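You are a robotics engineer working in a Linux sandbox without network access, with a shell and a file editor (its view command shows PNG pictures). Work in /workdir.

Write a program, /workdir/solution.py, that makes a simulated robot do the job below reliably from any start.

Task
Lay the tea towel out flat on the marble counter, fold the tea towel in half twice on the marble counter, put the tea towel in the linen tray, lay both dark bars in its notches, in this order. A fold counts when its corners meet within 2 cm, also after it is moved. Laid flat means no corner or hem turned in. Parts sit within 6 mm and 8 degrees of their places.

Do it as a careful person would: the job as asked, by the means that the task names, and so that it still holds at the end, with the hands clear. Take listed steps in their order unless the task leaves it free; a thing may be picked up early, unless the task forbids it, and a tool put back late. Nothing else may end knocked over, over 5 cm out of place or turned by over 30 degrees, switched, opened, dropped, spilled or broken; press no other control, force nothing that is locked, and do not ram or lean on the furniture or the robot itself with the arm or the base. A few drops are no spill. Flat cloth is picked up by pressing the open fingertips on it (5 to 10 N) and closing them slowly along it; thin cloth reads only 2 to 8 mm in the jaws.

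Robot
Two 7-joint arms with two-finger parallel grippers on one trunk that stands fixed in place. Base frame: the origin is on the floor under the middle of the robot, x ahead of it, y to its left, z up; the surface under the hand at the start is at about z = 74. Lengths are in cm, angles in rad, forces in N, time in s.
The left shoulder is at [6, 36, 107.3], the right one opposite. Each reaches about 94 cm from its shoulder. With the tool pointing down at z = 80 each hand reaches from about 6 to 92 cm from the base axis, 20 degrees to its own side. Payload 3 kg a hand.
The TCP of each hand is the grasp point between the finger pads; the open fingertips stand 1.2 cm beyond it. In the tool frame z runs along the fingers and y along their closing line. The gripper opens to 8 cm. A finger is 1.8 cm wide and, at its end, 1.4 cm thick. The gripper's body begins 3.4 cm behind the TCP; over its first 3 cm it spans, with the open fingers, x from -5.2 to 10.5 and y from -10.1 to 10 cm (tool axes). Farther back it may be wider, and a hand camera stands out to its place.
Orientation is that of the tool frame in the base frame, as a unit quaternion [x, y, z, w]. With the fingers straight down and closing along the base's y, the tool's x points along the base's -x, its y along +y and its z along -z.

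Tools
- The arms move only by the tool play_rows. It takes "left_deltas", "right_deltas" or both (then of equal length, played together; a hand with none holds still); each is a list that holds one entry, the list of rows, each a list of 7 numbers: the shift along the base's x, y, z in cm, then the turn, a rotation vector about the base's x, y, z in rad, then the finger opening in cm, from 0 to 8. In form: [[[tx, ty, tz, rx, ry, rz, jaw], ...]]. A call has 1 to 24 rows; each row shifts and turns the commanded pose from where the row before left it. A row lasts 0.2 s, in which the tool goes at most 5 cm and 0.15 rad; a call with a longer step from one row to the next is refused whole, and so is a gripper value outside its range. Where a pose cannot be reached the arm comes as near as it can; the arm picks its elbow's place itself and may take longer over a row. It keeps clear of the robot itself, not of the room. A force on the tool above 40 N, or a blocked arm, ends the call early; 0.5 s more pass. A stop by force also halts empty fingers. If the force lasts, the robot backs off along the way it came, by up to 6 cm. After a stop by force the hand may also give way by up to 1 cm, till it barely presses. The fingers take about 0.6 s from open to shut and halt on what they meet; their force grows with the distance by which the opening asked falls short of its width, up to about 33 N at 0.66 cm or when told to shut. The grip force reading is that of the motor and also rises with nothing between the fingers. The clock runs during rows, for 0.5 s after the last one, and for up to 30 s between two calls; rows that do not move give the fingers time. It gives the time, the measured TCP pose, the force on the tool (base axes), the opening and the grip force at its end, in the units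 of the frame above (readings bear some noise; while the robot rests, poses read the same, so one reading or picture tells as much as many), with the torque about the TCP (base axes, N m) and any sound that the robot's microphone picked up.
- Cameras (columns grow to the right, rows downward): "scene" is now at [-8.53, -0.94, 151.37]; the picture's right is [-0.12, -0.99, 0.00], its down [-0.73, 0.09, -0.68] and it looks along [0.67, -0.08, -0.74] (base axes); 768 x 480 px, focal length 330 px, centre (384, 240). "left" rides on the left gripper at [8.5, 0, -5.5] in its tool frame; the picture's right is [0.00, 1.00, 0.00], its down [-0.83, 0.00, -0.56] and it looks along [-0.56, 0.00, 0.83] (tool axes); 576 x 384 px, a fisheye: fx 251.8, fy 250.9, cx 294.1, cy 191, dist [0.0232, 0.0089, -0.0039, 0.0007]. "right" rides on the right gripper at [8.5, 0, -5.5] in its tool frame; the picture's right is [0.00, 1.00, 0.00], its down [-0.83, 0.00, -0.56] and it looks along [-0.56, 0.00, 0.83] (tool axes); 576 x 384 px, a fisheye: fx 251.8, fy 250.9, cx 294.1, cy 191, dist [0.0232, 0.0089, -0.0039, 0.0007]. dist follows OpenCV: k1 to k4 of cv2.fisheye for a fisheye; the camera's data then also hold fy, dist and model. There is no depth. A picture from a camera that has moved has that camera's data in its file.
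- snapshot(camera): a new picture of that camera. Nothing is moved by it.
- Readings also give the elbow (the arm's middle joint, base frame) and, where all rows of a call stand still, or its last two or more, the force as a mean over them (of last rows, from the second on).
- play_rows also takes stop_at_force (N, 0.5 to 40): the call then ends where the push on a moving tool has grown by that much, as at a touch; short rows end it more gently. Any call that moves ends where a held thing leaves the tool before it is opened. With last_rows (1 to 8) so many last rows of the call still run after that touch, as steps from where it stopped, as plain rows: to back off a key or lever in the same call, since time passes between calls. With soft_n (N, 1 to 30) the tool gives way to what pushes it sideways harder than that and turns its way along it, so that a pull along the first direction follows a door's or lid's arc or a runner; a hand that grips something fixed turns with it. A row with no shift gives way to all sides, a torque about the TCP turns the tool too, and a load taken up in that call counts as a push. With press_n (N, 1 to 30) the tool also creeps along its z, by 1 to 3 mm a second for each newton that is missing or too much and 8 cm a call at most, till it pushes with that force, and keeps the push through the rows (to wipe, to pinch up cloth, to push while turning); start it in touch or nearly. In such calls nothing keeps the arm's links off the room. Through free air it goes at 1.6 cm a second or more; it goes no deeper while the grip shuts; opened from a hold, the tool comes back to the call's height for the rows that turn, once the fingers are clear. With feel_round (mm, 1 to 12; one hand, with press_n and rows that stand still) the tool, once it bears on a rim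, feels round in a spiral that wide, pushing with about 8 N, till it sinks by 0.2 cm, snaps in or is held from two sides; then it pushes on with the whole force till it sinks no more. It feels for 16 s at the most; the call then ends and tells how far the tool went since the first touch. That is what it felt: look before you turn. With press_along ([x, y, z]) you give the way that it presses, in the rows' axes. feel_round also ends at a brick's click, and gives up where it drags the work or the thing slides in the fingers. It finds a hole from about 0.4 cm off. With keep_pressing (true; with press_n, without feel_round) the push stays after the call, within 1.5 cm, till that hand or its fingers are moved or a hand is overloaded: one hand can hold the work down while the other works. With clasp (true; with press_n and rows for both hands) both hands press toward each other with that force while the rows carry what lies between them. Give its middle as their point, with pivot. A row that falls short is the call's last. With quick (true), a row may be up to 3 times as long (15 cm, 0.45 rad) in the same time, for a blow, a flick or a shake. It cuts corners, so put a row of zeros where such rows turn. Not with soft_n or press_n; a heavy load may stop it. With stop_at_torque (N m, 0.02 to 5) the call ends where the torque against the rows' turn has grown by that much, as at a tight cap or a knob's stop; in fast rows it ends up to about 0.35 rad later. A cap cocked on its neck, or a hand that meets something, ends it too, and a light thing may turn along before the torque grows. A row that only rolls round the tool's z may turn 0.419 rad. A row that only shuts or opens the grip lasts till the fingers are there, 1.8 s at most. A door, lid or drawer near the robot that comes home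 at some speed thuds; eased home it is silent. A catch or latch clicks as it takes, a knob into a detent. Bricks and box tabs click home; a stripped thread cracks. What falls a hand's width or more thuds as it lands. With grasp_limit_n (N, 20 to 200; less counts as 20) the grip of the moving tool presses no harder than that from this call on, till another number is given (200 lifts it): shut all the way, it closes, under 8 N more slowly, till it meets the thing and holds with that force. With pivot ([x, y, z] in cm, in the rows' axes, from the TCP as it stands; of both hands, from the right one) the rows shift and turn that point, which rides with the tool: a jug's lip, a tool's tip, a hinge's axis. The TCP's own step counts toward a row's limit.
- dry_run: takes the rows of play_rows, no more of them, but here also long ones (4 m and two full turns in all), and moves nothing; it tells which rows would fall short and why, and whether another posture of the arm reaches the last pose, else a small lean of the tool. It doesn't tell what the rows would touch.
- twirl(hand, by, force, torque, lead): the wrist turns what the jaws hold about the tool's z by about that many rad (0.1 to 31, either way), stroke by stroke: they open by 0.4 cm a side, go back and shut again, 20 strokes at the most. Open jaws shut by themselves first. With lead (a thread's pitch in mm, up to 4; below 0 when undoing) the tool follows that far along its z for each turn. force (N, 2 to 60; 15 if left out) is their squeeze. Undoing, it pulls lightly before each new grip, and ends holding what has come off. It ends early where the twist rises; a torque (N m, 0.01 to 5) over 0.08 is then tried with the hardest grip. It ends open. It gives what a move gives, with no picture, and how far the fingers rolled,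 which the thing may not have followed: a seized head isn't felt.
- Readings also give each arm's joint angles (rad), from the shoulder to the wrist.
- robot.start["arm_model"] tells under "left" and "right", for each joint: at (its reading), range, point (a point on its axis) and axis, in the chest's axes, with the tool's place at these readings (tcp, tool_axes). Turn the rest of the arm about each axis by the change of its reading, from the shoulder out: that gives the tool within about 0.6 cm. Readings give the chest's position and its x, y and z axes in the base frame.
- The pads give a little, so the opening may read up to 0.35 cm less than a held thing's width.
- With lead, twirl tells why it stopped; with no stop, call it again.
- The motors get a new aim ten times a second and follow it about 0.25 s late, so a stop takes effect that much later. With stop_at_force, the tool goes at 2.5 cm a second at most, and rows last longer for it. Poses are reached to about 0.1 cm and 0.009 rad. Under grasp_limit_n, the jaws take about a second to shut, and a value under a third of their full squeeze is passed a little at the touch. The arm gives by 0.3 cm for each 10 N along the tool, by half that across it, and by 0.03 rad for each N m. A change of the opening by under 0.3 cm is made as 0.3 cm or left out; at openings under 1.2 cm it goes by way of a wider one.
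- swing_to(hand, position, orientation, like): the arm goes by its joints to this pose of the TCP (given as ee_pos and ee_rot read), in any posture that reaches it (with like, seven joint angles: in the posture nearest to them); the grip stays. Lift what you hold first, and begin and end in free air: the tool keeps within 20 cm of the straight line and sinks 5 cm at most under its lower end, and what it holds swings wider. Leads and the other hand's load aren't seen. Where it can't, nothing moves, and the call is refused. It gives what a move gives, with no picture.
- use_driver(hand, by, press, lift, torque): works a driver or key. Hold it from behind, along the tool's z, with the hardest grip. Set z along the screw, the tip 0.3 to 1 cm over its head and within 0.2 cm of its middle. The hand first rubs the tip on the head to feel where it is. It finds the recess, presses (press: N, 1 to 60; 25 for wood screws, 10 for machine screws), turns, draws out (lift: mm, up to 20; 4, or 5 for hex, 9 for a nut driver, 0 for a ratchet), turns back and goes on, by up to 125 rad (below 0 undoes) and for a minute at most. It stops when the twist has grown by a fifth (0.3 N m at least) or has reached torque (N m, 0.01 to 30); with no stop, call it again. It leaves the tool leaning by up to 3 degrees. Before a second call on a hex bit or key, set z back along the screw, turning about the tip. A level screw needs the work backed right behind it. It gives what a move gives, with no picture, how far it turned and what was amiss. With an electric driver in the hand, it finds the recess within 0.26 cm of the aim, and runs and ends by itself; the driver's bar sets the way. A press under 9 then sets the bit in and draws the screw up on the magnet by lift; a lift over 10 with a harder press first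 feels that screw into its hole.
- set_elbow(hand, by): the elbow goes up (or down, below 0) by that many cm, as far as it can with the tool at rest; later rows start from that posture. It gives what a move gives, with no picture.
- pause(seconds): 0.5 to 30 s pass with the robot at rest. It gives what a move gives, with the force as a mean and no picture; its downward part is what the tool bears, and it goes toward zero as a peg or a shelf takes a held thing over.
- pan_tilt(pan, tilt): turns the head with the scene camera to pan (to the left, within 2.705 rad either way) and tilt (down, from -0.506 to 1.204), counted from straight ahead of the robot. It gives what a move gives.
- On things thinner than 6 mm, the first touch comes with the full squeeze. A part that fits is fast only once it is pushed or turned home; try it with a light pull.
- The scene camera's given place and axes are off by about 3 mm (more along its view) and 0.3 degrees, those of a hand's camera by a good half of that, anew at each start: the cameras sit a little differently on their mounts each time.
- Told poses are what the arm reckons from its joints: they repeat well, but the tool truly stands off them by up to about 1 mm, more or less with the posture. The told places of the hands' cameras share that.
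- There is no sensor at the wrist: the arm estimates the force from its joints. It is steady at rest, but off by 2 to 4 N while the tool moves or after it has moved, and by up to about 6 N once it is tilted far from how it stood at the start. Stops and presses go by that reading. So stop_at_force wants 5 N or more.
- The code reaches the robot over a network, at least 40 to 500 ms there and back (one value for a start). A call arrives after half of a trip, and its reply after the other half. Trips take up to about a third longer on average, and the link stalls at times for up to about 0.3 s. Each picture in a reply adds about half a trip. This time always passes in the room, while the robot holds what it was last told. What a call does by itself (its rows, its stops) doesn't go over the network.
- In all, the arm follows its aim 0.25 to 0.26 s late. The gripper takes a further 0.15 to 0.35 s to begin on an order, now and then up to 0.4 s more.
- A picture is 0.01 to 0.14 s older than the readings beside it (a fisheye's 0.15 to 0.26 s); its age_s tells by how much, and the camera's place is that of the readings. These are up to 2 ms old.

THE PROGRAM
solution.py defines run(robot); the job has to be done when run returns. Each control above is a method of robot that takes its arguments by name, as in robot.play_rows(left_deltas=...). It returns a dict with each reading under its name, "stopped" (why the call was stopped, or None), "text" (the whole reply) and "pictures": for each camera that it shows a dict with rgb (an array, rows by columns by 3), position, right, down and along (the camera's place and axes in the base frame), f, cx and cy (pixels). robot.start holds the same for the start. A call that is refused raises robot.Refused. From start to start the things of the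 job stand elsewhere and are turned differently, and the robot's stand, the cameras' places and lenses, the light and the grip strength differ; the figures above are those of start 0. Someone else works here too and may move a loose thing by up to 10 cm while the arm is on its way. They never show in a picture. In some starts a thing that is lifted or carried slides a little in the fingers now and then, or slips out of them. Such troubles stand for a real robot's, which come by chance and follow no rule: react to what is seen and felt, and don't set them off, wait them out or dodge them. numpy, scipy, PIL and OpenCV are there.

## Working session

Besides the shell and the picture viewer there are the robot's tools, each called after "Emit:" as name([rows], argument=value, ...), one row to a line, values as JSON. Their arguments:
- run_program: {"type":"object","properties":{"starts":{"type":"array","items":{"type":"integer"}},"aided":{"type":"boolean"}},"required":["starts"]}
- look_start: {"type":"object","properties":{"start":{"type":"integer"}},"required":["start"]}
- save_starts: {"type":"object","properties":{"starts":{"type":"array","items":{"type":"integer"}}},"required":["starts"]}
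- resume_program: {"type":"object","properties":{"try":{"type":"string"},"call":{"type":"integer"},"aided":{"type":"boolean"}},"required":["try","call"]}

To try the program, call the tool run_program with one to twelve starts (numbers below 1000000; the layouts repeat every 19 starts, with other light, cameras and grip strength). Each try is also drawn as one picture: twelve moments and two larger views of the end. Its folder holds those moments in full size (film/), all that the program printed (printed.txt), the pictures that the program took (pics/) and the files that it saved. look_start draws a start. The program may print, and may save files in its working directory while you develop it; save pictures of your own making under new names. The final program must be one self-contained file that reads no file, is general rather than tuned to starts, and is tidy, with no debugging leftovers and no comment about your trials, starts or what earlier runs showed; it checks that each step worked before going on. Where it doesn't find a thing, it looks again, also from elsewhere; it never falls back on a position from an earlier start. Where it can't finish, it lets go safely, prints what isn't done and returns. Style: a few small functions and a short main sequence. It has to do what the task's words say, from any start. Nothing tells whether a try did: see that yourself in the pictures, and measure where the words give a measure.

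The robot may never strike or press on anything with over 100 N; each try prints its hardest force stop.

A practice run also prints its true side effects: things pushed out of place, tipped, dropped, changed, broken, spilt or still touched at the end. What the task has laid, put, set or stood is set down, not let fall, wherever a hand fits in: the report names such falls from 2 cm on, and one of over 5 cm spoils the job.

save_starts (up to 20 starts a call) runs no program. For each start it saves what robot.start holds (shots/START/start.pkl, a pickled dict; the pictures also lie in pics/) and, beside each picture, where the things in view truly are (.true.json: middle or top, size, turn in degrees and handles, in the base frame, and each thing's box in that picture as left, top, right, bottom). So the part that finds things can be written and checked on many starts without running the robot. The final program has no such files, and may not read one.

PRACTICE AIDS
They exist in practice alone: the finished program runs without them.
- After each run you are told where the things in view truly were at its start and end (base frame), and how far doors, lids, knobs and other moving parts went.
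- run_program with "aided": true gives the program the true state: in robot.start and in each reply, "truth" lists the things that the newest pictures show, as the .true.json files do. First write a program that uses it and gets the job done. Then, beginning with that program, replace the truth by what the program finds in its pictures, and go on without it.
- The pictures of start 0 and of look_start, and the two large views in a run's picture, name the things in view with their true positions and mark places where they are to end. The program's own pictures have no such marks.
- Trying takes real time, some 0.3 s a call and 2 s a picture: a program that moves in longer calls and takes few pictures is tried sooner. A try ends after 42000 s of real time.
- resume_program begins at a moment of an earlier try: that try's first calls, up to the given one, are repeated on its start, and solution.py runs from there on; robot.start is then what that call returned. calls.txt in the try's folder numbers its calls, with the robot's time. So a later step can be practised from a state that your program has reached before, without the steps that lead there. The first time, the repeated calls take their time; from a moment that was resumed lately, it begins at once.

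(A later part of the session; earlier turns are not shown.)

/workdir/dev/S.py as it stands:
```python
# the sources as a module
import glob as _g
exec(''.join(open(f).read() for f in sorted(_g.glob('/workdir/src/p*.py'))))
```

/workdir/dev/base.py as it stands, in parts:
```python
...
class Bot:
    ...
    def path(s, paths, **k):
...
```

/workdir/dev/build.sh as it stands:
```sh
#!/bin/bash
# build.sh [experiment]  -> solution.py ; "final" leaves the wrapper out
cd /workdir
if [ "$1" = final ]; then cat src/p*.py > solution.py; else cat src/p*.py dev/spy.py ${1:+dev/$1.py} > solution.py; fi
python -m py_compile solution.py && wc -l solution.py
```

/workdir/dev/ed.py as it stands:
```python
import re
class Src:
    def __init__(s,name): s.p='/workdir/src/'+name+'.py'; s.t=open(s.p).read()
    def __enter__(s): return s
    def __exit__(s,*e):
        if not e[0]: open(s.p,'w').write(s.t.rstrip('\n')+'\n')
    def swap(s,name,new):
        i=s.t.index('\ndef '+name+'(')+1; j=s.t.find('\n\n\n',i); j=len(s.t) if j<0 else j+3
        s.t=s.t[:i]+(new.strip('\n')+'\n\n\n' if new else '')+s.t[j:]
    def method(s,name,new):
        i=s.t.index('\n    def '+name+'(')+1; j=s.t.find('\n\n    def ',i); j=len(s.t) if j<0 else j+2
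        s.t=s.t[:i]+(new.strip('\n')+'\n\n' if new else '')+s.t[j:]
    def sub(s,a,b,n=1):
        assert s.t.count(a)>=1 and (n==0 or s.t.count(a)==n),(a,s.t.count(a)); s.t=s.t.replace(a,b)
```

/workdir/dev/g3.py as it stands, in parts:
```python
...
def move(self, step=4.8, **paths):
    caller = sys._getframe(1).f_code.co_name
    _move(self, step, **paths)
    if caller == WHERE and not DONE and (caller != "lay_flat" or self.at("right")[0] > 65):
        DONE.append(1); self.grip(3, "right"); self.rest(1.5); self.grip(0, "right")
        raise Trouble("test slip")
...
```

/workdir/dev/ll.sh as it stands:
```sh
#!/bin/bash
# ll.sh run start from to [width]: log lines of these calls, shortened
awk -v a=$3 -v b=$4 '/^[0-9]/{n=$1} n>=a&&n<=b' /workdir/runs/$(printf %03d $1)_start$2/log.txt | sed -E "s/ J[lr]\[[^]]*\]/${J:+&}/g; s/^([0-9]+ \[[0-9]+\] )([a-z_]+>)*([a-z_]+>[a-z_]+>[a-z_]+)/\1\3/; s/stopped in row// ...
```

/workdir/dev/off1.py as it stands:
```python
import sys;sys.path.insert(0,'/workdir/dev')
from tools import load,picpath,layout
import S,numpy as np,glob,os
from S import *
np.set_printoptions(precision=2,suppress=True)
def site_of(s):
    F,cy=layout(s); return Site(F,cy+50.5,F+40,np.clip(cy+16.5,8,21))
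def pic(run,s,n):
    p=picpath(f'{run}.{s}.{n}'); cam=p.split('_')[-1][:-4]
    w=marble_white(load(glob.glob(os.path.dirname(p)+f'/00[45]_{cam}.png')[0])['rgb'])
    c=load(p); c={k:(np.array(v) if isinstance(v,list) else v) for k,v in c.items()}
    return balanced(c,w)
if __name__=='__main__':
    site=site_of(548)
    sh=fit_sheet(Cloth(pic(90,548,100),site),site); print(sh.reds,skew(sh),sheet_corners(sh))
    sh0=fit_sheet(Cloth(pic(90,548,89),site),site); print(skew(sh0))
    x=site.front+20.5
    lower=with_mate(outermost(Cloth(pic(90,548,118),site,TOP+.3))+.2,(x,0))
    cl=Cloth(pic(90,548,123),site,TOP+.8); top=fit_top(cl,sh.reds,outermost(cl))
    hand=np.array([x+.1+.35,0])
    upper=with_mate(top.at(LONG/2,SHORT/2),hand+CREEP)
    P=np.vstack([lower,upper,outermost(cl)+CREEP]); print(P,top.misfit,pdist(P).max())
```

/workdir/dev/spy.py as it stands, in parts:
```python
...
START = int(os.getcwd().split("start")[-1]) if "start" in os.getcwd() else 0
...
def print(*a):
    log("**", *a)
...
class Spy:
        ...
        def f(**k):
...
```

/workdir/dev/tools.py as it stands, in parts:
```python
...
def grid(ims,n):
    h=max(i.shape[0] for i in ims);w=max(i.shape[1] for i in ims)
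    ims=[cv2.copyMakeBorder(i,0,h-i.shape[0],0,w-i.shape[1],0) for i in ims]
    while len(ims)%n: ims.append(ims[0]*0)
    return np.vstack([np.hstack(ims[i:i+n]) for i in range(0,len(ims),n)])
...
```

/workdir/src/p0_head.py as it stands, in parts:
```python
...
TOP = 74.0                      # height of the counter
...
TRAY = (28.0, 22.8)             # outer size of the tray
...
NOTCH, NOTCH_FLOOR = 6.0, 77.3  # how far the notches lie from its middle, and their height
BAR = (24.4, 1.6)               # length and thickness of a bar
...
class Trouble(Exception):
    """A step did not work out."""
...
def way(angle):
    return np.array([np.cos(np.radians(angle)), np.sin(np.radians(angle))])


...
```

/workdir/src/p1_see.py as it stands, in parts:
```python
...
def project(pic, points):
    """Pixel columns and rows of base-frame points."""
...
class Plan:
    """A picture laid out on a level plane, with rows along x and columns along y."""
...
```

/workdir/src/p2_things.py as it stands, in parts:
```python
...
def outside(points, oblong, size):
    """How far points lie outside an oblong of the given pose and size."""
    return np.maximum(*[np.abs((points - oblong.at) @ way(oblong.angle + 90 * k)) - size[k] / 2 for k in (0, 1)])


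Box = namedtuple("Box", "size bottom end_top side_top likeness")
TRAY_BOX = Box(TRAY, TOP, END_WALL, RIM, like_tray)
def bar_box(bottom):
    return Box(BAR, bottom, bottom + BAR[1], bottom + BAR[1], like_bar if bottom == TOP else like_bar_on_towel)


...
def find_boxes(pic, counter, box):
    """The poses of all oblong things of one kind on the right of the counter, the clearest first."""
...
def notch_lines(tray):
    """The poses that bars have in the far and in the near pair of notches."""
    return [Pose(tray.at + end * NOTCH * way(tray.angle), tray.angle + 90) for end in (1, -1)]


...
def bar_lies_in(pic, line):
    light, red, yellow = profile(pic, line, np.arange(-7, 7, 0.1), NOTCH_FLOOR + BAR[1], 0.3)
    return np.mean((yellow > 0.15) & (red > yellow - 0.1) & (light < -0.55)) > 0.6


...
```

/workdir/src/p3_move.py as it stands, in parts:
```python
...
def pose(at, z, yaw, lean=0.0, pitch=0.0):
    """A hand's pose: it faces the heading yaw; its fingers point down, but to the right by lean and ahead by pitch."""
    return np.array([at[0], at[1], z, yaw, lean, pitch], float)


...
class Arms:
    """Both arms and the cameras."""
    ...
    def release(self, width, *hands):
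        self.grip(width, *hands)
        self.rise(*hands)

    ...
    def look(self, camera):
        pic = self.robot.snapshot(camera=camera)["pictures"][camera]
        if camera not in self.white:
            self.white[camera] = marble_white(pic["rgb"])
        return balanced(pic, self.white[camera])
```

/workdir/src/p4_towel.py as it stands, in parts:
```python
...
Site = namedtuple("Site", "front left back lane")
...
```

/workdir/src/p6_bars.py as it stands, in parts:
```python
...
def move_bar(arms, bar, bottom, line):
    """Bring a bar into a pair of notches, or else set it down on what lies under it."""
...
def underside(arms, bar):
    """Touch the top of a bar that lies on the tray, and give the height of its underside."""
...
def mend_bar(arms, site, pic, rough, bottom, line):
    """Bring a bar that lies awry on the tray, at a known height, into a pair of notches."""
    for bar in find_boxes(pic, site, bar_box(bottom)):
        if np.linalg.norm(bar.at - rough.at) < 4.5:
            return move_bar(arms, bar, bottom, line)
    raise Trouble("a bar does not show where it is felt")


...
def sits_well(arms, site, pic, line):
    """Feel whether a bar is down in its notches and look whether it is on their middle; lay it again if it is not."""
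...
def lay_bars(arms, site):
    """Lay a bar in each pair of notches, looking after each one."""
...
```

```bash
cd /workdir && for d in runs/092_*; do echo $d; grep -B1 -A0 '^\*\*' $d/log.txt | cut -c1-150; done; cat src/p0_head.py | sed -n 1,62p; grep -n "def see_tray" -A22 src/p5_fold.py; cat dev/spy.py | head -120
```

```text
runs/092_start541
runs/092_start543
runs/092_start545
      B [54.6,-35.2,74.8,-90.0,0.0] [60.0,-37.9,74.8,-91.0,0.0]
** Laying a bar again: something is in the fingers' way
runs/092_start547
runs/092_start549
      B [74.2,-42.0,78.0,-90.0,0.0] [55.7,-32.4,79.1,92.0,17.0]
** Laying a bar again: stopped in row 7 (right hand): the held thing left the tool
--
      B [74.2,-42.0,78.0,-90.0,0.0] [55.7,-32.5,79.0,92.0,16.0]
** Looking at the bars again: stopped in row 2 (right hand): the force on the tool passed its limit at 52 N (the readings are from after the stop)
--
54 [82] lay_bars>fetch_bar>stroke>touch_down>move R[57.0,-28.7,81.1] F[-3,0,4] o8.0 Jr[0.0,0.4,0.1,2.3,-0.1,0.4,0.3] STOP stopped in row 2 (right hand
** Looking at the bars again: stopped in row 2 (right hand): the force on the tool passed its limit at 40 N (the readings are from after the stop)
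--
      B [71.8,-41.7,78.0,-90.0,0.0] [62.0,-42.8,79.4,90.0,0.0]
** Laying a bar again: the bar does not find the notches
--
114 [170] lay_bars>fetch_bar>mend_bar>move_bar>release>rise>move R[59.3,-42.1,88.0] F[-1,0,2] o3.14 Jr[-0.2,0.3,0.1,2.3,-0.1,0.6,-1.7]
** le "solution.py", line 1475, in run     try: (globals().get("trial") or _run)(Spy(robot))          ~~~~~~~~~~~~~~~~~~~~~~~~~~~~~~~~^^^^^^^^^^^^   F
runs/092_start551
runs/092_start553
runs/092_start555
runs/092_start557
   find_boxes (24.4, 1.6) 77.3 
** Looking at the bars again: a bar does not show
--
   find_boxes (24.4, 1.6) 77.3 
** Looking at the bars again: a bar does not show
--
   find_boxes (24.4, 1.6) 77.3 
** Looking at the bars again: a bar does not show
--
   find_boxes (24.4, 1.6) 77.3 
** Looking at the bars again: a bar does not show
runs/092_start559
runs/092_start561
      B [49.7,-31.1,74.8,-93.0,90.0] [55.3,-25.4,74.8,82.0,0.0]
** Laying a bar again: stopped in row 3 (right hand): the held thing left the tool
runs/092_start563
"""Spread a tea towel, fold it twice, put it in the linen tray and lay two bars across it.

Lengths are in cm and angles in degrees, in the robot's base frame.
"""
from collections import namedtuple
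from contextlib import suppress
from itertools import product, takewhile

import cv2
import numpy as np
from scipy import ndimage
from scipy.optimize import least_squares, minimize
from scipy.spatial.distance import pdist
from scipy.spatial.transform import Rotation

TOP = 74.0                      # height of the counter
TOUCH = 75.4                    # TCP height with the fingertips on cloth
LONG, SHORT = 45.0, 35.0        # the towel's sides
STRIPE = 1.765                  # width of its stripes
PUSH = 10                       # N with which the fingertips bear on cloth
CLEAR = 0.10                    # the worst misfit of a corner that lies open
INSET = 1.7                     # a corner is pinched this far along its hem
SPAN = 41.2                     # between the hands when they hold a long hem taut
SKEW = (1.9, 0.0)               # of the spread towel, with which its layers come out even, for either face up
CREEP = 0.35                    # how far the upper layers creep inward when the folded towel is carried
DROP = 16.2                     # from a hand that holds the first fold to the hems
DIAGONAL = 38                   # angle between its diagonal and its long sides
TRAY = (28.0, 22.8)             # outer size of the tray
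RIM, END_WALL = 78.6, 77.3      # heights of its notched walls and of its end walls
NOTCH, NOTCH_FLOOR = 6.0, 77.3  # how far the notches lie from its middle, and their height
BAR = (24.4, 1.6)               # length and thickness of a bar
GRIP_HEIGHT = 1.5               # of the TCP over a held bar's underside
TRIES, ROUNDS = 8, 28           # fresh starts with the towel, and rounds of looking and acting in a step
PATIENCE = 3000                 # seconds after which the towel is given up
NEAREST, FARTHEST = 38.0, 88.0  # the hands move freely only between these values of x
CRAMPED, REACH = 40.0, 76.0     # and pinch well only between these distances from their shoulders
HANDS = ("left", "right")
SIDE = {"left": 1, "right": -1}
SHOULDER = {"left": np.array([6, 36, 107.3]), "right": np.array([6, -36, 107.3])}
MID_YAW = {"left": -65, "right": 35}    # the middle of each wrist's turning range
POSTURE = [0, 0, 0, 2.3, 0, 1, 0]       # joint angles with the elbow up
DOWN = Rotation.from_quat([0, 1, 0, 0])


class Trouble(Exception):
    """A step did not work out."""


def unit(v):
    return np.asarray(v, float) / np.linalg.norm(v)


def way(angle):
    return np.array([np.cos(np.radians(angle)), np.sin(np.radians(angle))])


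def heading(v):
    return np.degrees(np.arctan2(v[1], v[0]))


def left_of(v):
    return np.array([-v[1], v[0]])
100:def see_tray(arms, site, looks=0):
101-    """The tray's pose and the picture that shows it, from other places after many looks."""
102-    arms.jaw["right"] = 8
103-    for x, y in np.roll([(11, -86), (11, -78), (11, -94), (20, -86)], -max(looks - 4, 0), 0):
104-        arms.move(right=[pose((site.front + x, site.left + y), 106, 0)])
105-        pic = arms.look("right")
106-        for tray in find_boxes(pic, site, TRAY_BOX):
107-            return tray, pic
108-    raise Trouble("the tray does not show")
109-
110-
111-def slide_to_edge(arms, site, quad, overhang):
112-    """Turn and slide the folded towel till its open corner stands out over the counter's edge; give its corners."""
113-    goal = np.array([site.front - overhang - 0.3, site.lane - 9])
114-    for slack in (0.6, 0.6, 0.7, 0.9):
115-        corner, inward = quad[0], unit(quad[2] - quad[0])
116-        turn = heading(inward) / 2
117-        if abs(corner[0] - site.front + overhang) < slack and abs(turn) < 7 * slack:
118-            return quad
119-        arms.stroke(8, 8, left=(pose(corner + 12 * inward, TOUCH, turn), pose(goal + 12 * way(0), TOUCH, -turn)))
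120-        _, quad = see_pack(arms, site, "left", goal + 14 * way(0), way(DIAGONAL))
121-    raise Trouble("the towel does not slide to the edge")
122-


# ---- dev wrapper
import builtins, os, sys, traceback, json
START = int(os.getcwd().split("start")[-1]) if "start" in os.getcwd() else 0
def log(*a):
    with open("log.txt", "a") as f: builtins.print(*a, file=f)
def print(*a):
    log("**", *a)
R = lambda v, n=1: str(np.round(np.asarray(v, float), n).tolist()).replace(", ", ",")
class Spy:
    def __init__(s, robot): s.r = robot; s.start = robot.start; s.Refused = robot.Refused; s.n = 0; s.seen = {}; s.truth = robot.start.get("truth")
    def __getattr__(s, name):
        def f(**k):
            r = getattr(s.r, name)(**k); s.n += 1
            who = ">".join(fr.name for fr in traceback.extract_stack()[:-1] if fr.filename == f.__code__.co_filename and fr.name not in ("run", "_run", "play", "trial", "stow_towel", "g", "pinch_corner", "<listcomp>", "<dictcomp>", "<module>"))
            line = f"{s.n} [{r.get('t', 0):.0f}] {who}"
            if name == "snapshot": line += " " + k["camera"]
            else:
                for h in HANDS:
                    if h + "_deltas" in k: line += f" {h[0].upper()}{R(r[h + '_ee_pos'])} F{np.round(r[h + '_force']).astype(int).tolist()} o{r[h + '_opening']}".replace(", ", ",")
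                for h in HANDS:
                    if h + "_deltas" in k or k.get("hand") == h: line += f" J{h[0]}{R(r[h + '_joint angles'])}"
                if r.get("stopped"): line += " STOP " + r["stopped"][:70]
                short = [x for x in r.get("text", "").split("\n") if " short" in x or "reach" in x]
                if short: line += " SHORT " + " ".join(short)[:400]
            s.truth = r.get("truth") or s.truth
            new = {}
            for t in r.get("truth") or []:
                if t["name"] == "tea towel": new["T"] = f"{t['own_corners']} {t['lies_open']} {t['top_z']}".replace(", ", ",")
                if t["name"] == "linen tray" and "centre" in t: new["Y"] = R(t["centre"] + [t["yaw"]])
                if t["name"] == "dark bar": new["B"] = (new.get("B", "") + " " + R(t["centre"] + [t["yaw"], t["tilt"]])).strip()
            for key, v in new.items():
                if v != s.seen.get(key): line += f"\n      {key} " + v
                s.seen[key] = v
            log(line)
            return r
        return f
_find = find_corners
def find_corners(cloth, limit=0.2):
    cs = _find(cloth, 0.14)
    log("   corners", [(np.round(c.at, 1).tolist(), round(heading(c.long)), round(heading(c.short)), round(float(c.misfit), 3)) for c in cs[:6]])
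    return [c for c in cs if c.misfit < limit]
def spied(name, show, only=lambda caller: True):
    inner = globals()[name]
    def g(*a, **k):
        r = inner(*a, **k)
        if only(sys._getframe(1).f_code.co_name): log("   " + name, show(r, *a))
        return r
    globals()[name] = g
P = lambda p: p and R(np.r_[p.at, p.angle], 2)
spied("in_order", lambda q, *a: f"{R(q)} sides {R(sides(q))}")
spied("find_boxes", lambda r, pic, c, box: f"{box.size} {box.bottom} " + " ".join(map(P, r)))
spied("fit_box", lambda r, *a: P(r), lambda caller: caller != "find_boxes")
spied("bar_shift", lambda r, *a: r and round(r, 2))
spied("lies_on_top", lambda r, *a: r)
spied("survey", lambda r, *a: R(r))
spied("fit_sheet", lambda r, *a: f"U {unevenness(a[0], r, a[1].front + .5, 0):.2f} skew {skew(r):.2f} std {r.misfit:.3f} flaw {r.flaw:.2f} tips {R(8.49 - np.linalg.norm(sheet_corners(r) - sheet_corners(r, 6), axis=1))} sides {R(sides(sheet_corners(r)))} quad {R(sheet_corners(r))}")
_run = globals().get("run")
def run(robot):
    try: (globals().get("trial") or _run)(Spy(robot))
    except Exception:
        log("** " + traceback.format_exc()[-400:].replace("\n", " "))
spied("fit_pack", lambda r, *a: f"std {r.misfit:.3f} flaw {r.flaw:.2f}")
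_fp = fit_pack
def fit_pack(cloth, quad):
    top = _fp(cloth, quad)
    log("   pack", R(top.at(LONG / 2, SHORT / 2) - quad[0]), R(top.at(LONG / 2, 0) - quad[1]))
    return top
def _truth(robot):
    return np.array([t for t in robot.truth if t["name"] == "tea towel"][0]["own_corners"])
_fo, _pd, _wm, _sc, _ft, _hm = fold_once, pdist, with_mate, see_corners, fit_top, hem_middle
def fold_once(arms, site, sheet):
    global ORDER, ROBOT
    ROBOT = arms.robot
    if ROBOT.truth:
        S = _truth(ROBOT); A, B = S[:, 0].argsort()[:2], S[:, 0].argsort()[2:]
        nl, nr = A[np.argsort(-S[A, 1])]; fl, fr = B[np.argsort(-S[B, 1])]; ORDER = [fr, nr, nl, fl]
        log("   flat", R(S[ORDER]), sheet.reds)
    return _fo(arms, site, sheet)
def see_corners(arms, site, z):
    c = _sc(arms, site, z)
    if ROBOT.truth: log("   peek", "strip" if z < TOP + .5 else "swing", R(_truth(ROBOT)[ORDER]), R(arms.at("left")), R(outermost(c), 2))
    return c
def pdist(points):
    log("   gap", round(_pd(points).max(), 2), R(points, 2)); return _pd(points)
spied("with_mate", lambda r, *a: R(r, 2))
spied("fit_top", lambda r, *a: f"{r.misfit:.3f}")
spied("hem_middle", lambda r, sheet, side: f"{side} {R(r.at, 2)}", lambda c: True)
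_cs = check_stowed
def check_stowed(arms, site):
    try: _cs(arms, site)
    finally:
        if ROBOT.truth: log("   peek tray", R(_truth(ROBOT)[ORDER]), "[0,0,0] [0,0]")
_pat = pat
def pat(arms, hand, quad, z):
    def say(w):
        if ROBOT.truth:
            T = _truth(ROBOT)[ORDER]; log("   pat", hand, w, R(T[:, 2] - z + .3), round(_pd(T[:, :2]).max(), 2), round(_pd(T).max(), 2), R(T[3, :2] - quad[0]))
    say("before"); _pat(arms, hand, quad, z); say("after")
```

```bash
cd /workdir && dev/ll.sh 92 557 8 45 170; echo; dev/ll.sh 92 545 8 30 170; echo;  dev/ll.sh 92 561 8 30 170
```

```text
8 [0] survey>look_with_both>look left
9 [0] survey>look_with_both>look right
   survey [40.2,37.0,78.4,8.0]
10 [10] move L[50.3,34.0,104.0] F[1,-1,-1] o8.02
11 [12] lay_bars>see_tray>move R[51.4,-48.9,106.0] F[0,0,1] o8.02
12 [0] lay_bars>see_tray>look right
   find_boxes (28.0, 22.8) 74.0 [68.58,-51.8,0.2]
   find_boxes (24.4, 1.6) 74.0 [44.33,-49.0,92.87] [49.75,-51.64,85.24]
13 [14] move_bar>take_bar>move R[48.3,-48.8,88.0] F[1,0,1] o3.12
14 [0] move_bar>take_bar>look right
   fit_box [44.47,-49.08,92.8]
15 [18] move_bar>take_bar>move R[44.5,-49.2,79.5] F[1,0,0] o3.12
16 [20] take_bar>feel>feel R[44.5,-49.1,75.5] F[0,0,1] o3.12
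17 [21] take_bar>grip>shift R[44.5,-49.1,75.4] F[0,0,1] o1.56
      B [44.5,-49.2,74.8,-87.0,0.0] [49.7,-51.8,74.8,-95.0,0.0]
18 [22] move_bar>take_bar>move R[44.4,-49.0,81.5] F[2,0,-1] o1.56
      B [44.5,-49.2,80.8,-87.0,0.0] [49.7,-51.8,74.8,-95.0,0.0]
19 [26] move_bar>seat_bar>move R[74.5,-51.7,81.3] F[2,0,0] o1.56
      B [74.5,-51.9,80.7,-90.0,0.0] [49.7,-51.8,74.8,-95.0,0.0]
20 [0] seat_bar>feel>look right
21 [0] seat_bar>feel>look scene
22 [29] seat_bar>feel>feel R[74.6,-51.8,78.6] F[1,1,0] o1.56 STOP  7 (right hand): the force on the tool changed by as muc
      B [74.6,-52.0,78.0,-90.0,0.0] [49.7,-51.8,74.8,-95.0,0.0]
23 [30] release>grip>shift R[74.6,-51.8,78.6] F[1,1,0] o3.15
24 [32] release>rise>move R[74.6,-51.9,88.0] F[2,0,-1] o3.15
25 [35] lay_bars>see_tray>move R[51.2,-49.0,106.0] F[0,0,0] o7.98
26 [0] lay_bars>see_tray>look right
   find_boxes (28.0, 22.8) 74.0 [68.79,-51.78,0.55]
   find_boxes (24.4, 1.6) 74.0 [49.9,-51.66,85.48] [77.54,-52.76,91.01]
27 [37] move_bar>take_bar>move R[53.9,-52.0,88.1] F[1,0,1] o3.12
28 [0] move_bar>take_bar>look right
   fit_box [49.98,-51.59,85.54]
29 [40] move_bar>take_bar>move R[50.0,-51.7,79.4] F[2,2,2] o3.12
30 [42] take_bar>feel>feel R[50.0,-51.6,75.5] F[1,0,0] o3.12
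31 [43] take_bar>grip>shift R[50.0,-51.6,75.6] F[1,0,0] o1.56
      B [74.6,-52.0,78.0,-90.0,0.0] [50.0,-51.9,74.8,-95.0,0.0]
32 [44] move_bar>take_bar>move R[49.9,-51.6,81.4] F[2,0,-1] o1.56
      B [74.6,-52.0,78.0,-90.0,0.0] [49.9,-51.9,80.7,-95.0,0.0]
33 [46] move_bar>seat_bar>move R[62.8,-51.8,81.4] F[0,-1,-1] o1.56
      B [74.6,-52.0,78.0,-90.0,0.0] [62.9,-52.1,80.7,-90.0,0.0]
34 [0] seat_bar>feel>look right
35 [0] seat_bar>feel>look scene
36 [48] seat_bar>feel>feel R[62.9,-51.8,80.1] F[1,0,0] o1.56 STOP  5 (right hand): the force on the tool changed by as muc
      B [74.6,-52.0,78.0,-90.0,0.0] [62.9,-52.2,79.4,-89.0,1.0]
37 [51] move_bar>seat_bar>press R[62.8,-51.8,79.4] F[-2,0,8] o1.56
      B [74.7,-52.0,78.0,-90.0,0.0] [62.9,-52.2,78.7,-89.0,4.0]
      Y [68.6,-52.0,76.3,-90.0]
38 [53] release>grip>shift R[62.8,-51.8,79.4] F[0,0,1] o3.15
      B [74.7,-52.0,78.0,-90.0,0.0] [62.7,-52.2,78.7,-89.0,13.0]
39 [54] release>rise>move R[62.8,-51.8,87.7] F[1,0,0] o3.15
40 [57] lay_bars>see_tray>move R[51.3,-49.0,106.0] F[1,0,1] o7.98
41 [0] lay_bars>see_tray>look right
   find_boxes (28.0, 22.8) 74.0 [68.62,-51.84,0.02]
   find_boxes (24.4, 1.6) 74.0 [65.01,-51.16,93.83] [77.26,-52.91,90.86]
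   find_boxes (24.4, 1.6) 77.3 
** Looking at the bars again: a bar does not show
42 [58] lay_bars>see_tray>move R[51.3,-49.0,106.1] F[0,0,1] o7.98
43 [0] lay_bars>see_tray>look right
   find_boxes (28.0, 22.8) 74.0 [68.59,-51.79,0.3]
   find_boxes (24.4, 1.6) 74.0 [65.04,-51.12,94.83]
   find_boxes (24.4, 1.6) 77.3 
** Looking at the bars again: a bar does not show
44 [60] lay_bars>see_tray>move R[51.3,-49.0,106.0] F[1,0,2] o7.98
45 [0] lay_bars>see_tray>look right
   find_boxes (28.0, 22.8) 74.0 [68.63,-51.75,0.21]
   find_boxes (24.4, 1.6) 74.0 [77.33,-52.85,90.23] [65.17,-51.11,94.18]
   find_boxes (24.4, 1.6) 77.3 
** Looking at the bars again: a bar does not show

8 [0] survey>look_with_both>look left
9 [0] survey>look_with_both>look right
   survey [50.2,51.8,91.5,17.8]
10 [11] move L[60.3,43.8,104.0] F[-1,-1,2] o8.0
11 [14] lay_bars>see_tray>move R[61.4,-34.1,106.1] F[-2,0,1] o8.0
12 [0] lay_bars>see_tray>look right
   find_boxes (28.0, 22.8) 74.0 [78.62,-37.08,0.0]
   find_boxes (24.4, 1.6) 74.0 [55.45,-30.38,90.25] [60.12,-38.05,89.52]
13 [17] move_bar>take_bar>move R[59.4,-30.5,88.0] F[0,0,0] o3.07
14 [0] move_bar>take_bar>look right
   fit_box [55.46,-30.26,90.25]
15 [21] move_bar>take_bar>move R[55.5,-30.3,79.5] F[-1,0,1] o3.07
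      B [55.1,-31.7,74.8,-90.0,0.0] [60.0,-37.9,74.8,-91.0,0.0]
16 [24] take_bar>feel>feel R[55.5,-30.2,76.8] F[0,1,3] o3.07 STOP  8 (right hand): the force on the tool changed by as muc
      B [54.6,-35.2,74.8,-90.0,0.0] [60.0,-37.9,74.8,-91.0,0.0]
** Laying a bar again: something is in the fingers' way
17 [25] release>grip>shift R[55.5,-30.2,76.8] F[0,0,1] o3.07
18 [26] release>rise>move R[55.5,-30.2,87.9] F[0,1,1] o3.07
19 [30] lay_bars>see_tray>move R[61.2,-34.2,106.0] F[0,0,0] o8.0
20 [0] lay_bars>see_tray>look right
   find_boxes (28.0, 22.8) 74.0 [78.59,-37.02,0.15]
   find_boxes (24.4, 1.6) 74.0 [60.12,-37.99,89.58] [54.64,-35.2,90.49]
21 [32] move_bar>take_bar>move R[58.7,-35.1,88.0] F[-1,0,0] o3.14
22 [0] move_bar>take_bar>look right
   fit_box [54.63,-35.26,90.38]
23 [36] move_bar>take_bar>move R[54.6,-35.2,79.5] F[0,0,0] o3.14
24 [39] take_bar>feel>feel R[54.6,-35.2,75.4] F[0,0,1] o3.14
25 [40] take_bar>grip>shift R[54.6,-35.3,75.5] F[-1,-1,3] o1.52
26 [42] move_bar>take_bar>move R[54.6,-35.3,81.6] F[-2,0,0] o1.52
      B [54.5,-35.2,80.9,-90.0,0.0] [60.0,-37.9,74.8,-91.0,0.0]
27 [45] move_bar>seat_bar>move R[84.6,-37.0,81.2] F[-1,0,0] o1.52
      B [84.6,-36.9,80.5,-90.0,1.0] [60.0,-37.9,74.8,-91.0,0.0]
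28 [0] seat_bar>feel>look right
      B [84.6,-36.9,80.6,-90.0,1.0] [60.0,-37.9,74.8,-91.0,0.0]
29 [0] seat_bar>feel>look scene
30 [49] seat_bar>feel>feel R[84.6,-37.0,78.7] F[-1,1,1] o1.52 STOP  7 (right hand): the force on the tool changed by as muc
      B [84.6,-36.9,78.0,-90.0,1.0] [60.0,-37.9,74.8,-91.0,0.0]
      Y [78.6,-37.0,76.3,-90.0]

8 [0] survey>look_with_both>look left
9 [0] survey>look_with_both>look right
   survey [45.2,51.5,84.2,17.5]
10 [10] move L[55.3,43.5,103.9] F[0,-1,0] o8.0
11 [12] lay_bars>see_tray>move R[56.4,-34.4,106.0] F[1,4,-1] o8.0
12 [0] lay_bars>see_tray>look right
   find_boxes (28.0, 22.8) 74.0 [73.24,-37.05,0.09]
   find_boxes (24.4, 1.6) 74.0 [47.65,-31.12,87.26] [55.02,-25.64,82.2]
13 [16] move_bar>take_bar>move R[51.5,-31.5,88.0] F[0,2,-3] o3.15
14 [0] move_bar>take_bar>look right
   fit_box [47.8,-31.01,87.4]
15 [19] move_bar>take_bar>move R[47.8,-31.0,79.6] F[-1,3,-1] o3.15
16 [22] take_bar>feel>feel R[47.8,-31.0,75.5] F[1,1,0] o3.15
17 [23] take_bar>grip>shift R[47.8,-31.0,75.5] F[0,1,0] o1.54
18 [24] move_bar>take_bar>move R[47.8,-31.0,81.4] F[0,1,-1] o0.0 STOP  3 (right hand): the held thing left the tool; the comma
      B [49.7,-31.1,74.8,-93.0,90.0] [55.3,-25.4,74.8,82.0,0.0]
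** Laying a bar again:  3 (right hand): the held thing left the tool
19 [26] release>grip>shift R[47.8,-31.0,81.5] F[0,1,-1] o3.1
20 [27] release>rise>move R[47.7,-31.1,88.0] F[0,2,-3] o3.1
21 [30] lay_bars>see_tray>move R[56.2,-34.4,106.0] F[0,1,-2] o8.0
22 [0] lay_bars>see_tray>look right
   find_boxes (28.0, 22.8) 74.0 [73.32,-36.98,0.16]
   find_boxes (24.4, 1.6) 74.0 [49.48,-31.24,87.58] [55.03,-25.62,82.26]
23 [32] move_bar>take_bar>move R[53.5,-31.4,88.0] F[0,2,-1] o3.15
24 [0] move_bar>take_bar>look right
   fit_box [49.62,-31.13,87.49]
25 [37] move_bar>take_bar>move R[49.6,-31.2,79.5] F[-1,2,-3] o3.15
26 [39] take_bar>feel>feel R[49.6,-31.1,75.5] F[1,1,-2] o3.15
27 [41] take_bar>grip>shift R[49.6,-31.1,75.5] F[1,2,-4] o1.54
28 [42] move_bar>take_bar>move R[49.5,-31.2,81.5] F[1,2,-2] o1.54
      B [49.6,-31.1,80.8,-93.0,90.0] [55.3,-25.4,74.8,82.0,0.0]
29 [46] move_bar>seat_bar>move R[79.4,-37.0,81.3] F[2,4,-2] o1.54
      B [79.4,-37.0,80.6,-89.0,90.0] [55.3,-25.4,74.8,82.0,0.0]
30 [0] seat_bar>feel>look right
```

```bash
cd /workdir && dev/ll.sh 92 557 46 70 170; cat > dev/off5.py <<'E'
import sys;sys.path.insert(0,'/workdir/dev')
from off1 import *
from tools import grid
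q=lambda v:np.percentile(v,[2,16,50,84,98])
ims=[]
for sp in sys.argv[1:]:
    run,s,n=map(int,sp.split('.'))
    p=pic(run,s,n); site=site_of(s)
    tray=find_boxes(p,site,TRAY_BOX)[0]
    pl=Plan(p,tray.at-(22,18),tray.at+(18,24),78.5,res=10)
    P=np.dstack([pl.x,pl.y])
    for l in notch_lines(tray):
        bar=outside(P,l,(16,1.0))<0
        print(s,'bar  l',q(pl.light[bar]),'r',q(pl.red[bar]),'y',q(pl.yellow[bar]),'r-y',q((pl.red-pl.yellow)[bar]),bar_lies_in(p,l))
    P=np.stack([pl.x,pl.y,pl.x*0+78.5],-1); u,v=project(p,P)
    rgb=cv2.remap(p['rgb'][...,::-1].copy(),u.astype('f'),v.astype('f'),1)
    g=lambda f:cv2.cvtColor((f(pl.light,pl.red,pl.yellow)*255).astype('u1')[::-1,::-1].copy(),cv2.COLOR_GRAY2BGR)
    ims+=[rgb[::-1,::-1],g(like_bar),g(like_bar_on_towel)]
    print([[ (np.round(b.at,1).tolist(),round(b.angle)) for b in find_boxes(p,site,bar_box(z))] for z in (74,77.3,78.6)])
cv2.imwrite('v/a.png',grid(ims,3))
E
python3 dev/off5.py 92.557.41 92.549.46; grep -n "def picpath" -A14 dev/tools.py
```

```text
46 [62] lay_bars>see_tray>move R[51.2,-41.0,106.0] F[1,0,-1] o7.98
47 [0] lay_bars>see_tray>look right
   find_boxes (28.0, 22.8) 74.0 [68.56,-51.69,-0.09]
   find_boxes (24.4, 1.6) 74.0 [77.04,-51.56,89.59] [65.3,-51.73,91.99]
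   find_boxes (24.4, 1.6) 77.3 
** Looking at the bars again: a bar does not show
48 [64] lay_bars>see_tray>move R[51.2,-57.0,106.1] F[1,0,0] o7.98
49 [0] lay_bars>see_tray>look right
   find_boxes (28.0, 22.8) 74.0 [68.68,-51.82,0.15]
50 [66] lay_bars><genexpr>>sits_well>underside>grip>shift R[51.3,-57.1,106.0] F[2,0,0] o0.0
51 [69] lay_bars><genexpr>>sits_well>underside>move R[74.7,-51.8,83.0] F[2,0,0] o0.0
52 [72] lay_bars><genexpr>>sits_well>underside>feel>feel R[74.7,-51.7,80.0] F[1,0,2] o0.0 STOP  8 (right hand): the force on the tool changed by as muc
53 [73] lay_bars><genexpr>>sits_well>underside>rise>move R[74.7,-51.7,88.0] F[2,-1,-1] o0.0
54 [75] lay_bars><genexpr>>sits_well>move R[77.7,-51.9,90.0] F[1,-1,0] o8.02
55 [0] lay_bars><genexpr>>sits_well>look right
   bar_shift 0.08
56 [77] lay_bars><genexpr>>sits_well>underside>grip>shift R[77.7,-51.9,90.0] F[1,-1,1] o0.0
57 [80] lay_bars><genexpr>>sits_well>underside>move R[62.6,-51.8,83.0] F[1,1,0] o0.0
58 [83] lay_bars><genexpr>>sits_well>underside>feel>feel R[62.8,-51.8,80.0] F[1,0,1] o0.0 STOP  9 (right hand): the force on the tool changed by as muc
      B [74.7,-52.0,78.0,-90.0,0.0] [62.6,-52.2,78.0,-90.0,0.0]
59 [84] lay_bars><genexpr>>sits_well>underside>rise>move R[62.7,-51.9,88.0] F[0,-2,-1] o0.0
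60 [87] lay_bars><genexpr>>sits_well>move R[65.7,-51.7,90.0] F[-1,1,0] o8.02
61 [0] lay_bars><genexpr>>sits_well>look right
   bar_shift -0.2
557 bar  l [-1.08 -1.01 -0.92 -0.87 -0.83] r [0.31 0.34 0.36 0.39 0.41] y [0.22 0.24 0.29 0.33 0.38] r-y [0.   0.04 0.07 0.1  0.13] True
557 bar  l [-1.27 -1.04 -0.81 -0.54 -0.43] r [0.15 0.17 0.24 0.29 0.39] y [0.04 0.06 0.12 0.21 0.47] r-y [-0.08  0.07  0.11  0.13  0.15] False
[[([65.0, -51.2], 94), ([77.3, -52.9], 91)], [], []]
549 bar  l [-1.23 -1.15 -1.05 -0.95 -0.89] r [0.3  0.32 0.36 0.39 0.42] y [0.22 0.28 0.35 0.43 0.49] r-y [-0.11 -0.07  0.02  0.07  0.1 ] True
549 bar  l [-0.58 -0.45 -0.35 -0.27 -0.23] r [0.2  0.22 0.23 0.25 0.27] y [0.34 0.36 0.38 0.43 0.48] r-y [-0.21 -0.18 -0.15 -0.14 -0.13] False
[[([57.1, -28.5], 85), ([76.1, -41.3], 89)], [([55.8, -30.9], 86)], [([55.1, -31.7], 86)]]
33:def picpath(spec):
34-    """'14.1.8' -> picture of call 8 in run 14, start 1"""
35-    r,s,c=map(int,spec.split('.')); d=f'/workdir/runs/{r:03d}_start{s}'
36-    if not os.path.exists(d+'/log.txt'): return glob.glob(d.replace('/runs/','/keep/')+f'/pics/{c:03d}_*.png')[0]
37-    looks=[int(l.split()[0]) for l in open(d+'/log.txt') if '>look ' in l or ' look ' in l]
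38-    ps=sorted((p for p in glob.glob(d.replace('/runs/','/keep/')+'/pics/*.png') if not os.path.basename(p).startswith('000')),key=lambda p:int(os.path.basename(p).split('_')[0]))
39-    return ps[len(ps)-len(looks)+looks.index(c)]
40-def true_corners(spec):
41-    r,s,c=map(int,spec.split('.')); T=None; seen=False
42-    if not os.path.exists(f'/workdir/runs/{r:03d}_start{s}/log.txt'): return None
43-    for l in open(f'/workdir/runs/{r:03d}_start{s}/log.txt'):
44-        if l[0].isdigit():
45-            if seen: break
46-            seen=int(l.split()[0])==c
47-        if l.startswith('      T'): T=np.array(eval(l.split()[1]))
```

View /workdir/v/a.png

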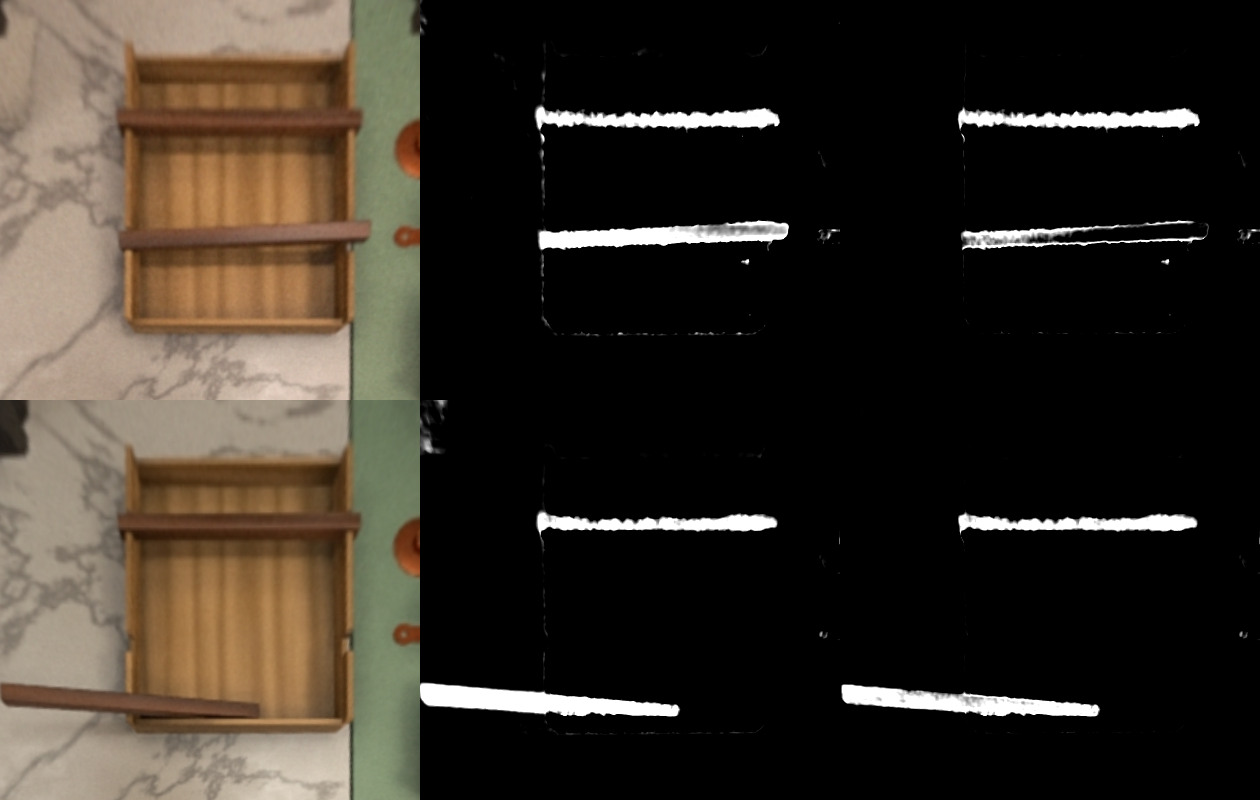

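```bash
cd /workdir && python3 - <<'E'
import sys; sys.path.insert(0,'dev')
from ed import Src
with Src('p2_things') as s:
    s.swap('bar_box','''def bar_box(bottom, likeness=like_bar):
    return Box(BAR, bottom, bottom + BAR[1], bottom + BAR[1], likeness)
''')
    s.sub('''def notch_lines(tray):''','''def find_raised_bars(pic, counter, bottom):
    """The poses of bars that lie at a height, whether they shine or stand out little from the towel."""
    return (bar for likeness in (like_bar_on_towel, like_bar) for bar in find_boxes(pic, counter, bar_box(bottom, likeness)))


def over_tray(bar, tray):
    return outside(bar.at + np.outer(np.linspace(-0.5, 0.5, 13) * BAR[0], way(bar.angle)), tray, TRAY).min() < 0


def notch_lines(tray):''')
with Src('p6_bars') as s:
    s.swap('mend_bar','''def mend_bar(arms, site, rough, bottom, line):
    """Bring a bar that lies awry on the tray into a pair of notches. It is seen end on, in case it leans."""
    arms.jaw["right"] = 8
    arms.move(right=[pose(rough.at - 5 * way(rough.angle), 104, rough.angle)])
    for bar in find_raised_bars(arms.look("right"), site, bottom):
        if abs((bar.at - rough.at) @ way(rough.angle + 90)) < 4:
            return move_bar(arms, bar, bottom, line)
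    raise Trouble("a bar does not show where it is felt")
''')
    s.sub('''    loose = [bar for bar in find_boxes(pic, site, bar_box(TOP)) if outside(bar.at, tray, TRAY) > 0
             and all(abs((bar.at - notches.at) @ way(tray.angle)) > 5 for notches in filled)]
    for bar in find_boxes(pic, site, bar_box(NOTCH_FLOOR)) if len(filled + loose) < 2 else []:
        if outside(bar.at, tray, TRAY) < 0 and all(np.linalg.norm(bar.at - notches.at) > 3 for notches in filled):
            return mend_bar(arms, site, pic, bar, underside(arms, bar), line)
''','''    loose = [bar for bar in find_boxes(pic, site, bar_box(TOP)) if not over_tray(bar, tray)]
    for bar in find_raised_bars(pic, site, NOTCH_FLOOR) if len(filled + loose) < 2 else []:
        if over_tray(bar, tray) and all(np.linalg.norm(bar.at - notches.at) > 3 for notches in filled):
            return mend_bar(arms, site, bar, underside(arms, bar), line)
''')
    s.sub('def sits_well(arms, site, pic, line)','def sits_well(arms, site, line)')
    s.sub('mend_bar(arms, site, pic, line, bottom, line)','mend_bar(arms, site, line, bottom, line)')
    s.sub('sits_well(arms, site, pic, line) for','sits_well(arms, site, line) for')
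E
grep -n "def layout" -A4 dev/tools.py; grep -n "^Site" -A3 src/*.py
cat > dev/b2.py <<'E'
# bars alone from a resumed state
ROUNDS = 8
LAY=[(45.5,-9),(35.4,1),(40.4,-4),(40.5,-9),(40.5,-4),(45.5,-9),(40.5,-14),(30.5,-14),(40.4,-4),(35.4,1),(45.4,1),(40.4,-14),(40.4,1),(50.4,1),(45.4,6),(50.4,6),(45.4,-4),(40.5,-4),(45.4,-4)]
def trial(robot):
    arms = Arms(robot); F, cy = LAY[START % 19]; site = Site(F, cy + 50.5, F + 40, np.clip(cy + 16.5, 8, 21))
    arms.release(3.1, "right")
    arms.move(right=[pose((F + 5, cy - 12), 104, 0)]); arms.look("right")
    lay_bars(arms, site)
E
dev/build.sh b2; cat runs/092_start549/calls.txt | sed -n 40,48p | cut -c1-150
```

```text
49:def layout(i):
50-    t=truth(i%19,'marble counter')[0]['top']; return t[0]-29.5,t[1]
51-def survey_white(spec,cam):
52-    r,s,c=map(int,spec.split('.'))
53-    ds=[d for d in sorted(glob.glob(f'/workdir/keep/*_start{s}')) if int(os.path.basename(d)[:3])<=r and glob.glob(d+f'/pics/00[45]_{cam}.png')]
src/p4_towel.py:5:Site = namedtuple("Site", "front left back lane")
src/p4_towel.py-6-
src/p4_towel.py-7-
src/p4_towel.py-8-def first_sight(arms):
1532 solution.py
40 60.9 s play_rows
41 62.2 s play_rows
42 64.3 s play_rows
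43 65.8 s play_rows
44 67.1 s play_rows
45 70.0 s play_rows
46 70.2 s snapshot
47 71.7 s play_rows
48 73.5 s play_rows
```

Emit:
resume_program(try="092_start549", call=44, aided=true)

```text
start 549: the program ran to its end; ended at 174 s after 57 calls; force stops 0; side effects: none; picture: runs/093_start549/film.png
truly, at the start (base frame, cm): tea towel middle [60.0, 28.2, 76.1], its own corners [[44.4, 31.5, 74.1], [56.0, 22.7, 74.1], [70.5, 32.5, 74.1], [65.5, 33.4, 78.6]], 22% lying open; marble counter top [70.0, -4.0, 74.0], turned 90.0 degrees; linen tray top [68.5, -42.0, 74.8], turned -90.0 degrees; dark bar middle [45.0, -40.8, 74.8], turned -95.0 degrees; dark bar middle [50.9, -41.0, 74.8], turned 92.0 degrees; linen tray middle [68.5, -42.0, 76.3], turned -90.0 degrees; mailer leaflet middle [86.6, 6.6, 88.7], turned -77.0 degrees; grounds drawer middle [51.4, -67.8, 76.3], turned -90.0 degrees; copper hopper middle [65.5, -67.8, 76.3], turned -90.0 degrees
truly, at the end (base frame, cm): tea towel middle [60.0, 28.2, 76.1], its own corners [[44.4, 31.5, 74.1], [56.0, 22.7, 74.1], [70.5, 32.5, 74.1], [65.5, 33.4, 78.6]], 22% lying open; marble counter top [70.0, -4.0, 74.0], turned 90.0 degrees; linen tray top [67.6, -42.0, 74.8], turned -90.0 degrees; dark bar middle [73.7, -42.0, 78.0], turned -90.0 degrees; dark bar middle [61.7, -42.1, 78.0], turned 90.0 degrees; linen tray middle [67.6, -42.0, 76.3], turned -90.0 degrees; hopper lid middle [75.5, -63.3, 74.7], turned -90.0 degrees; copper hopper middle [65.5, -67.8, 76.3], turned -90.0 degrees; grounds drawer middle [51.4, -67.8, 76.3], turned -90.0 degrees; wing nut middle [50.0, 52.5, 75.2], turned -120.0 degrees; thick washer middle [61.5, 53.5, 74.4], turned -90.0 degrees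; ring burr middle [74.5, -73.3, 75.1], turned -20.0 degrees; wing nut middle [54.5, 59.5, 75.2], turned -70.0 degrees; pusher block middle [69.0, 52.5, 75.8], turned -90.0 degrees; thick washer middle [62.5, 60.0, 74.4], turned -90.0 degrees; follower disc middle [73.0, 60.0, 75.8], turned -90.0 degrees
truly, parts that move: blue mailer front wall turns from 90 (shut) to 0 (open) degrees: 0 at the start, 0 to 0 on the way, 0 at the end
```

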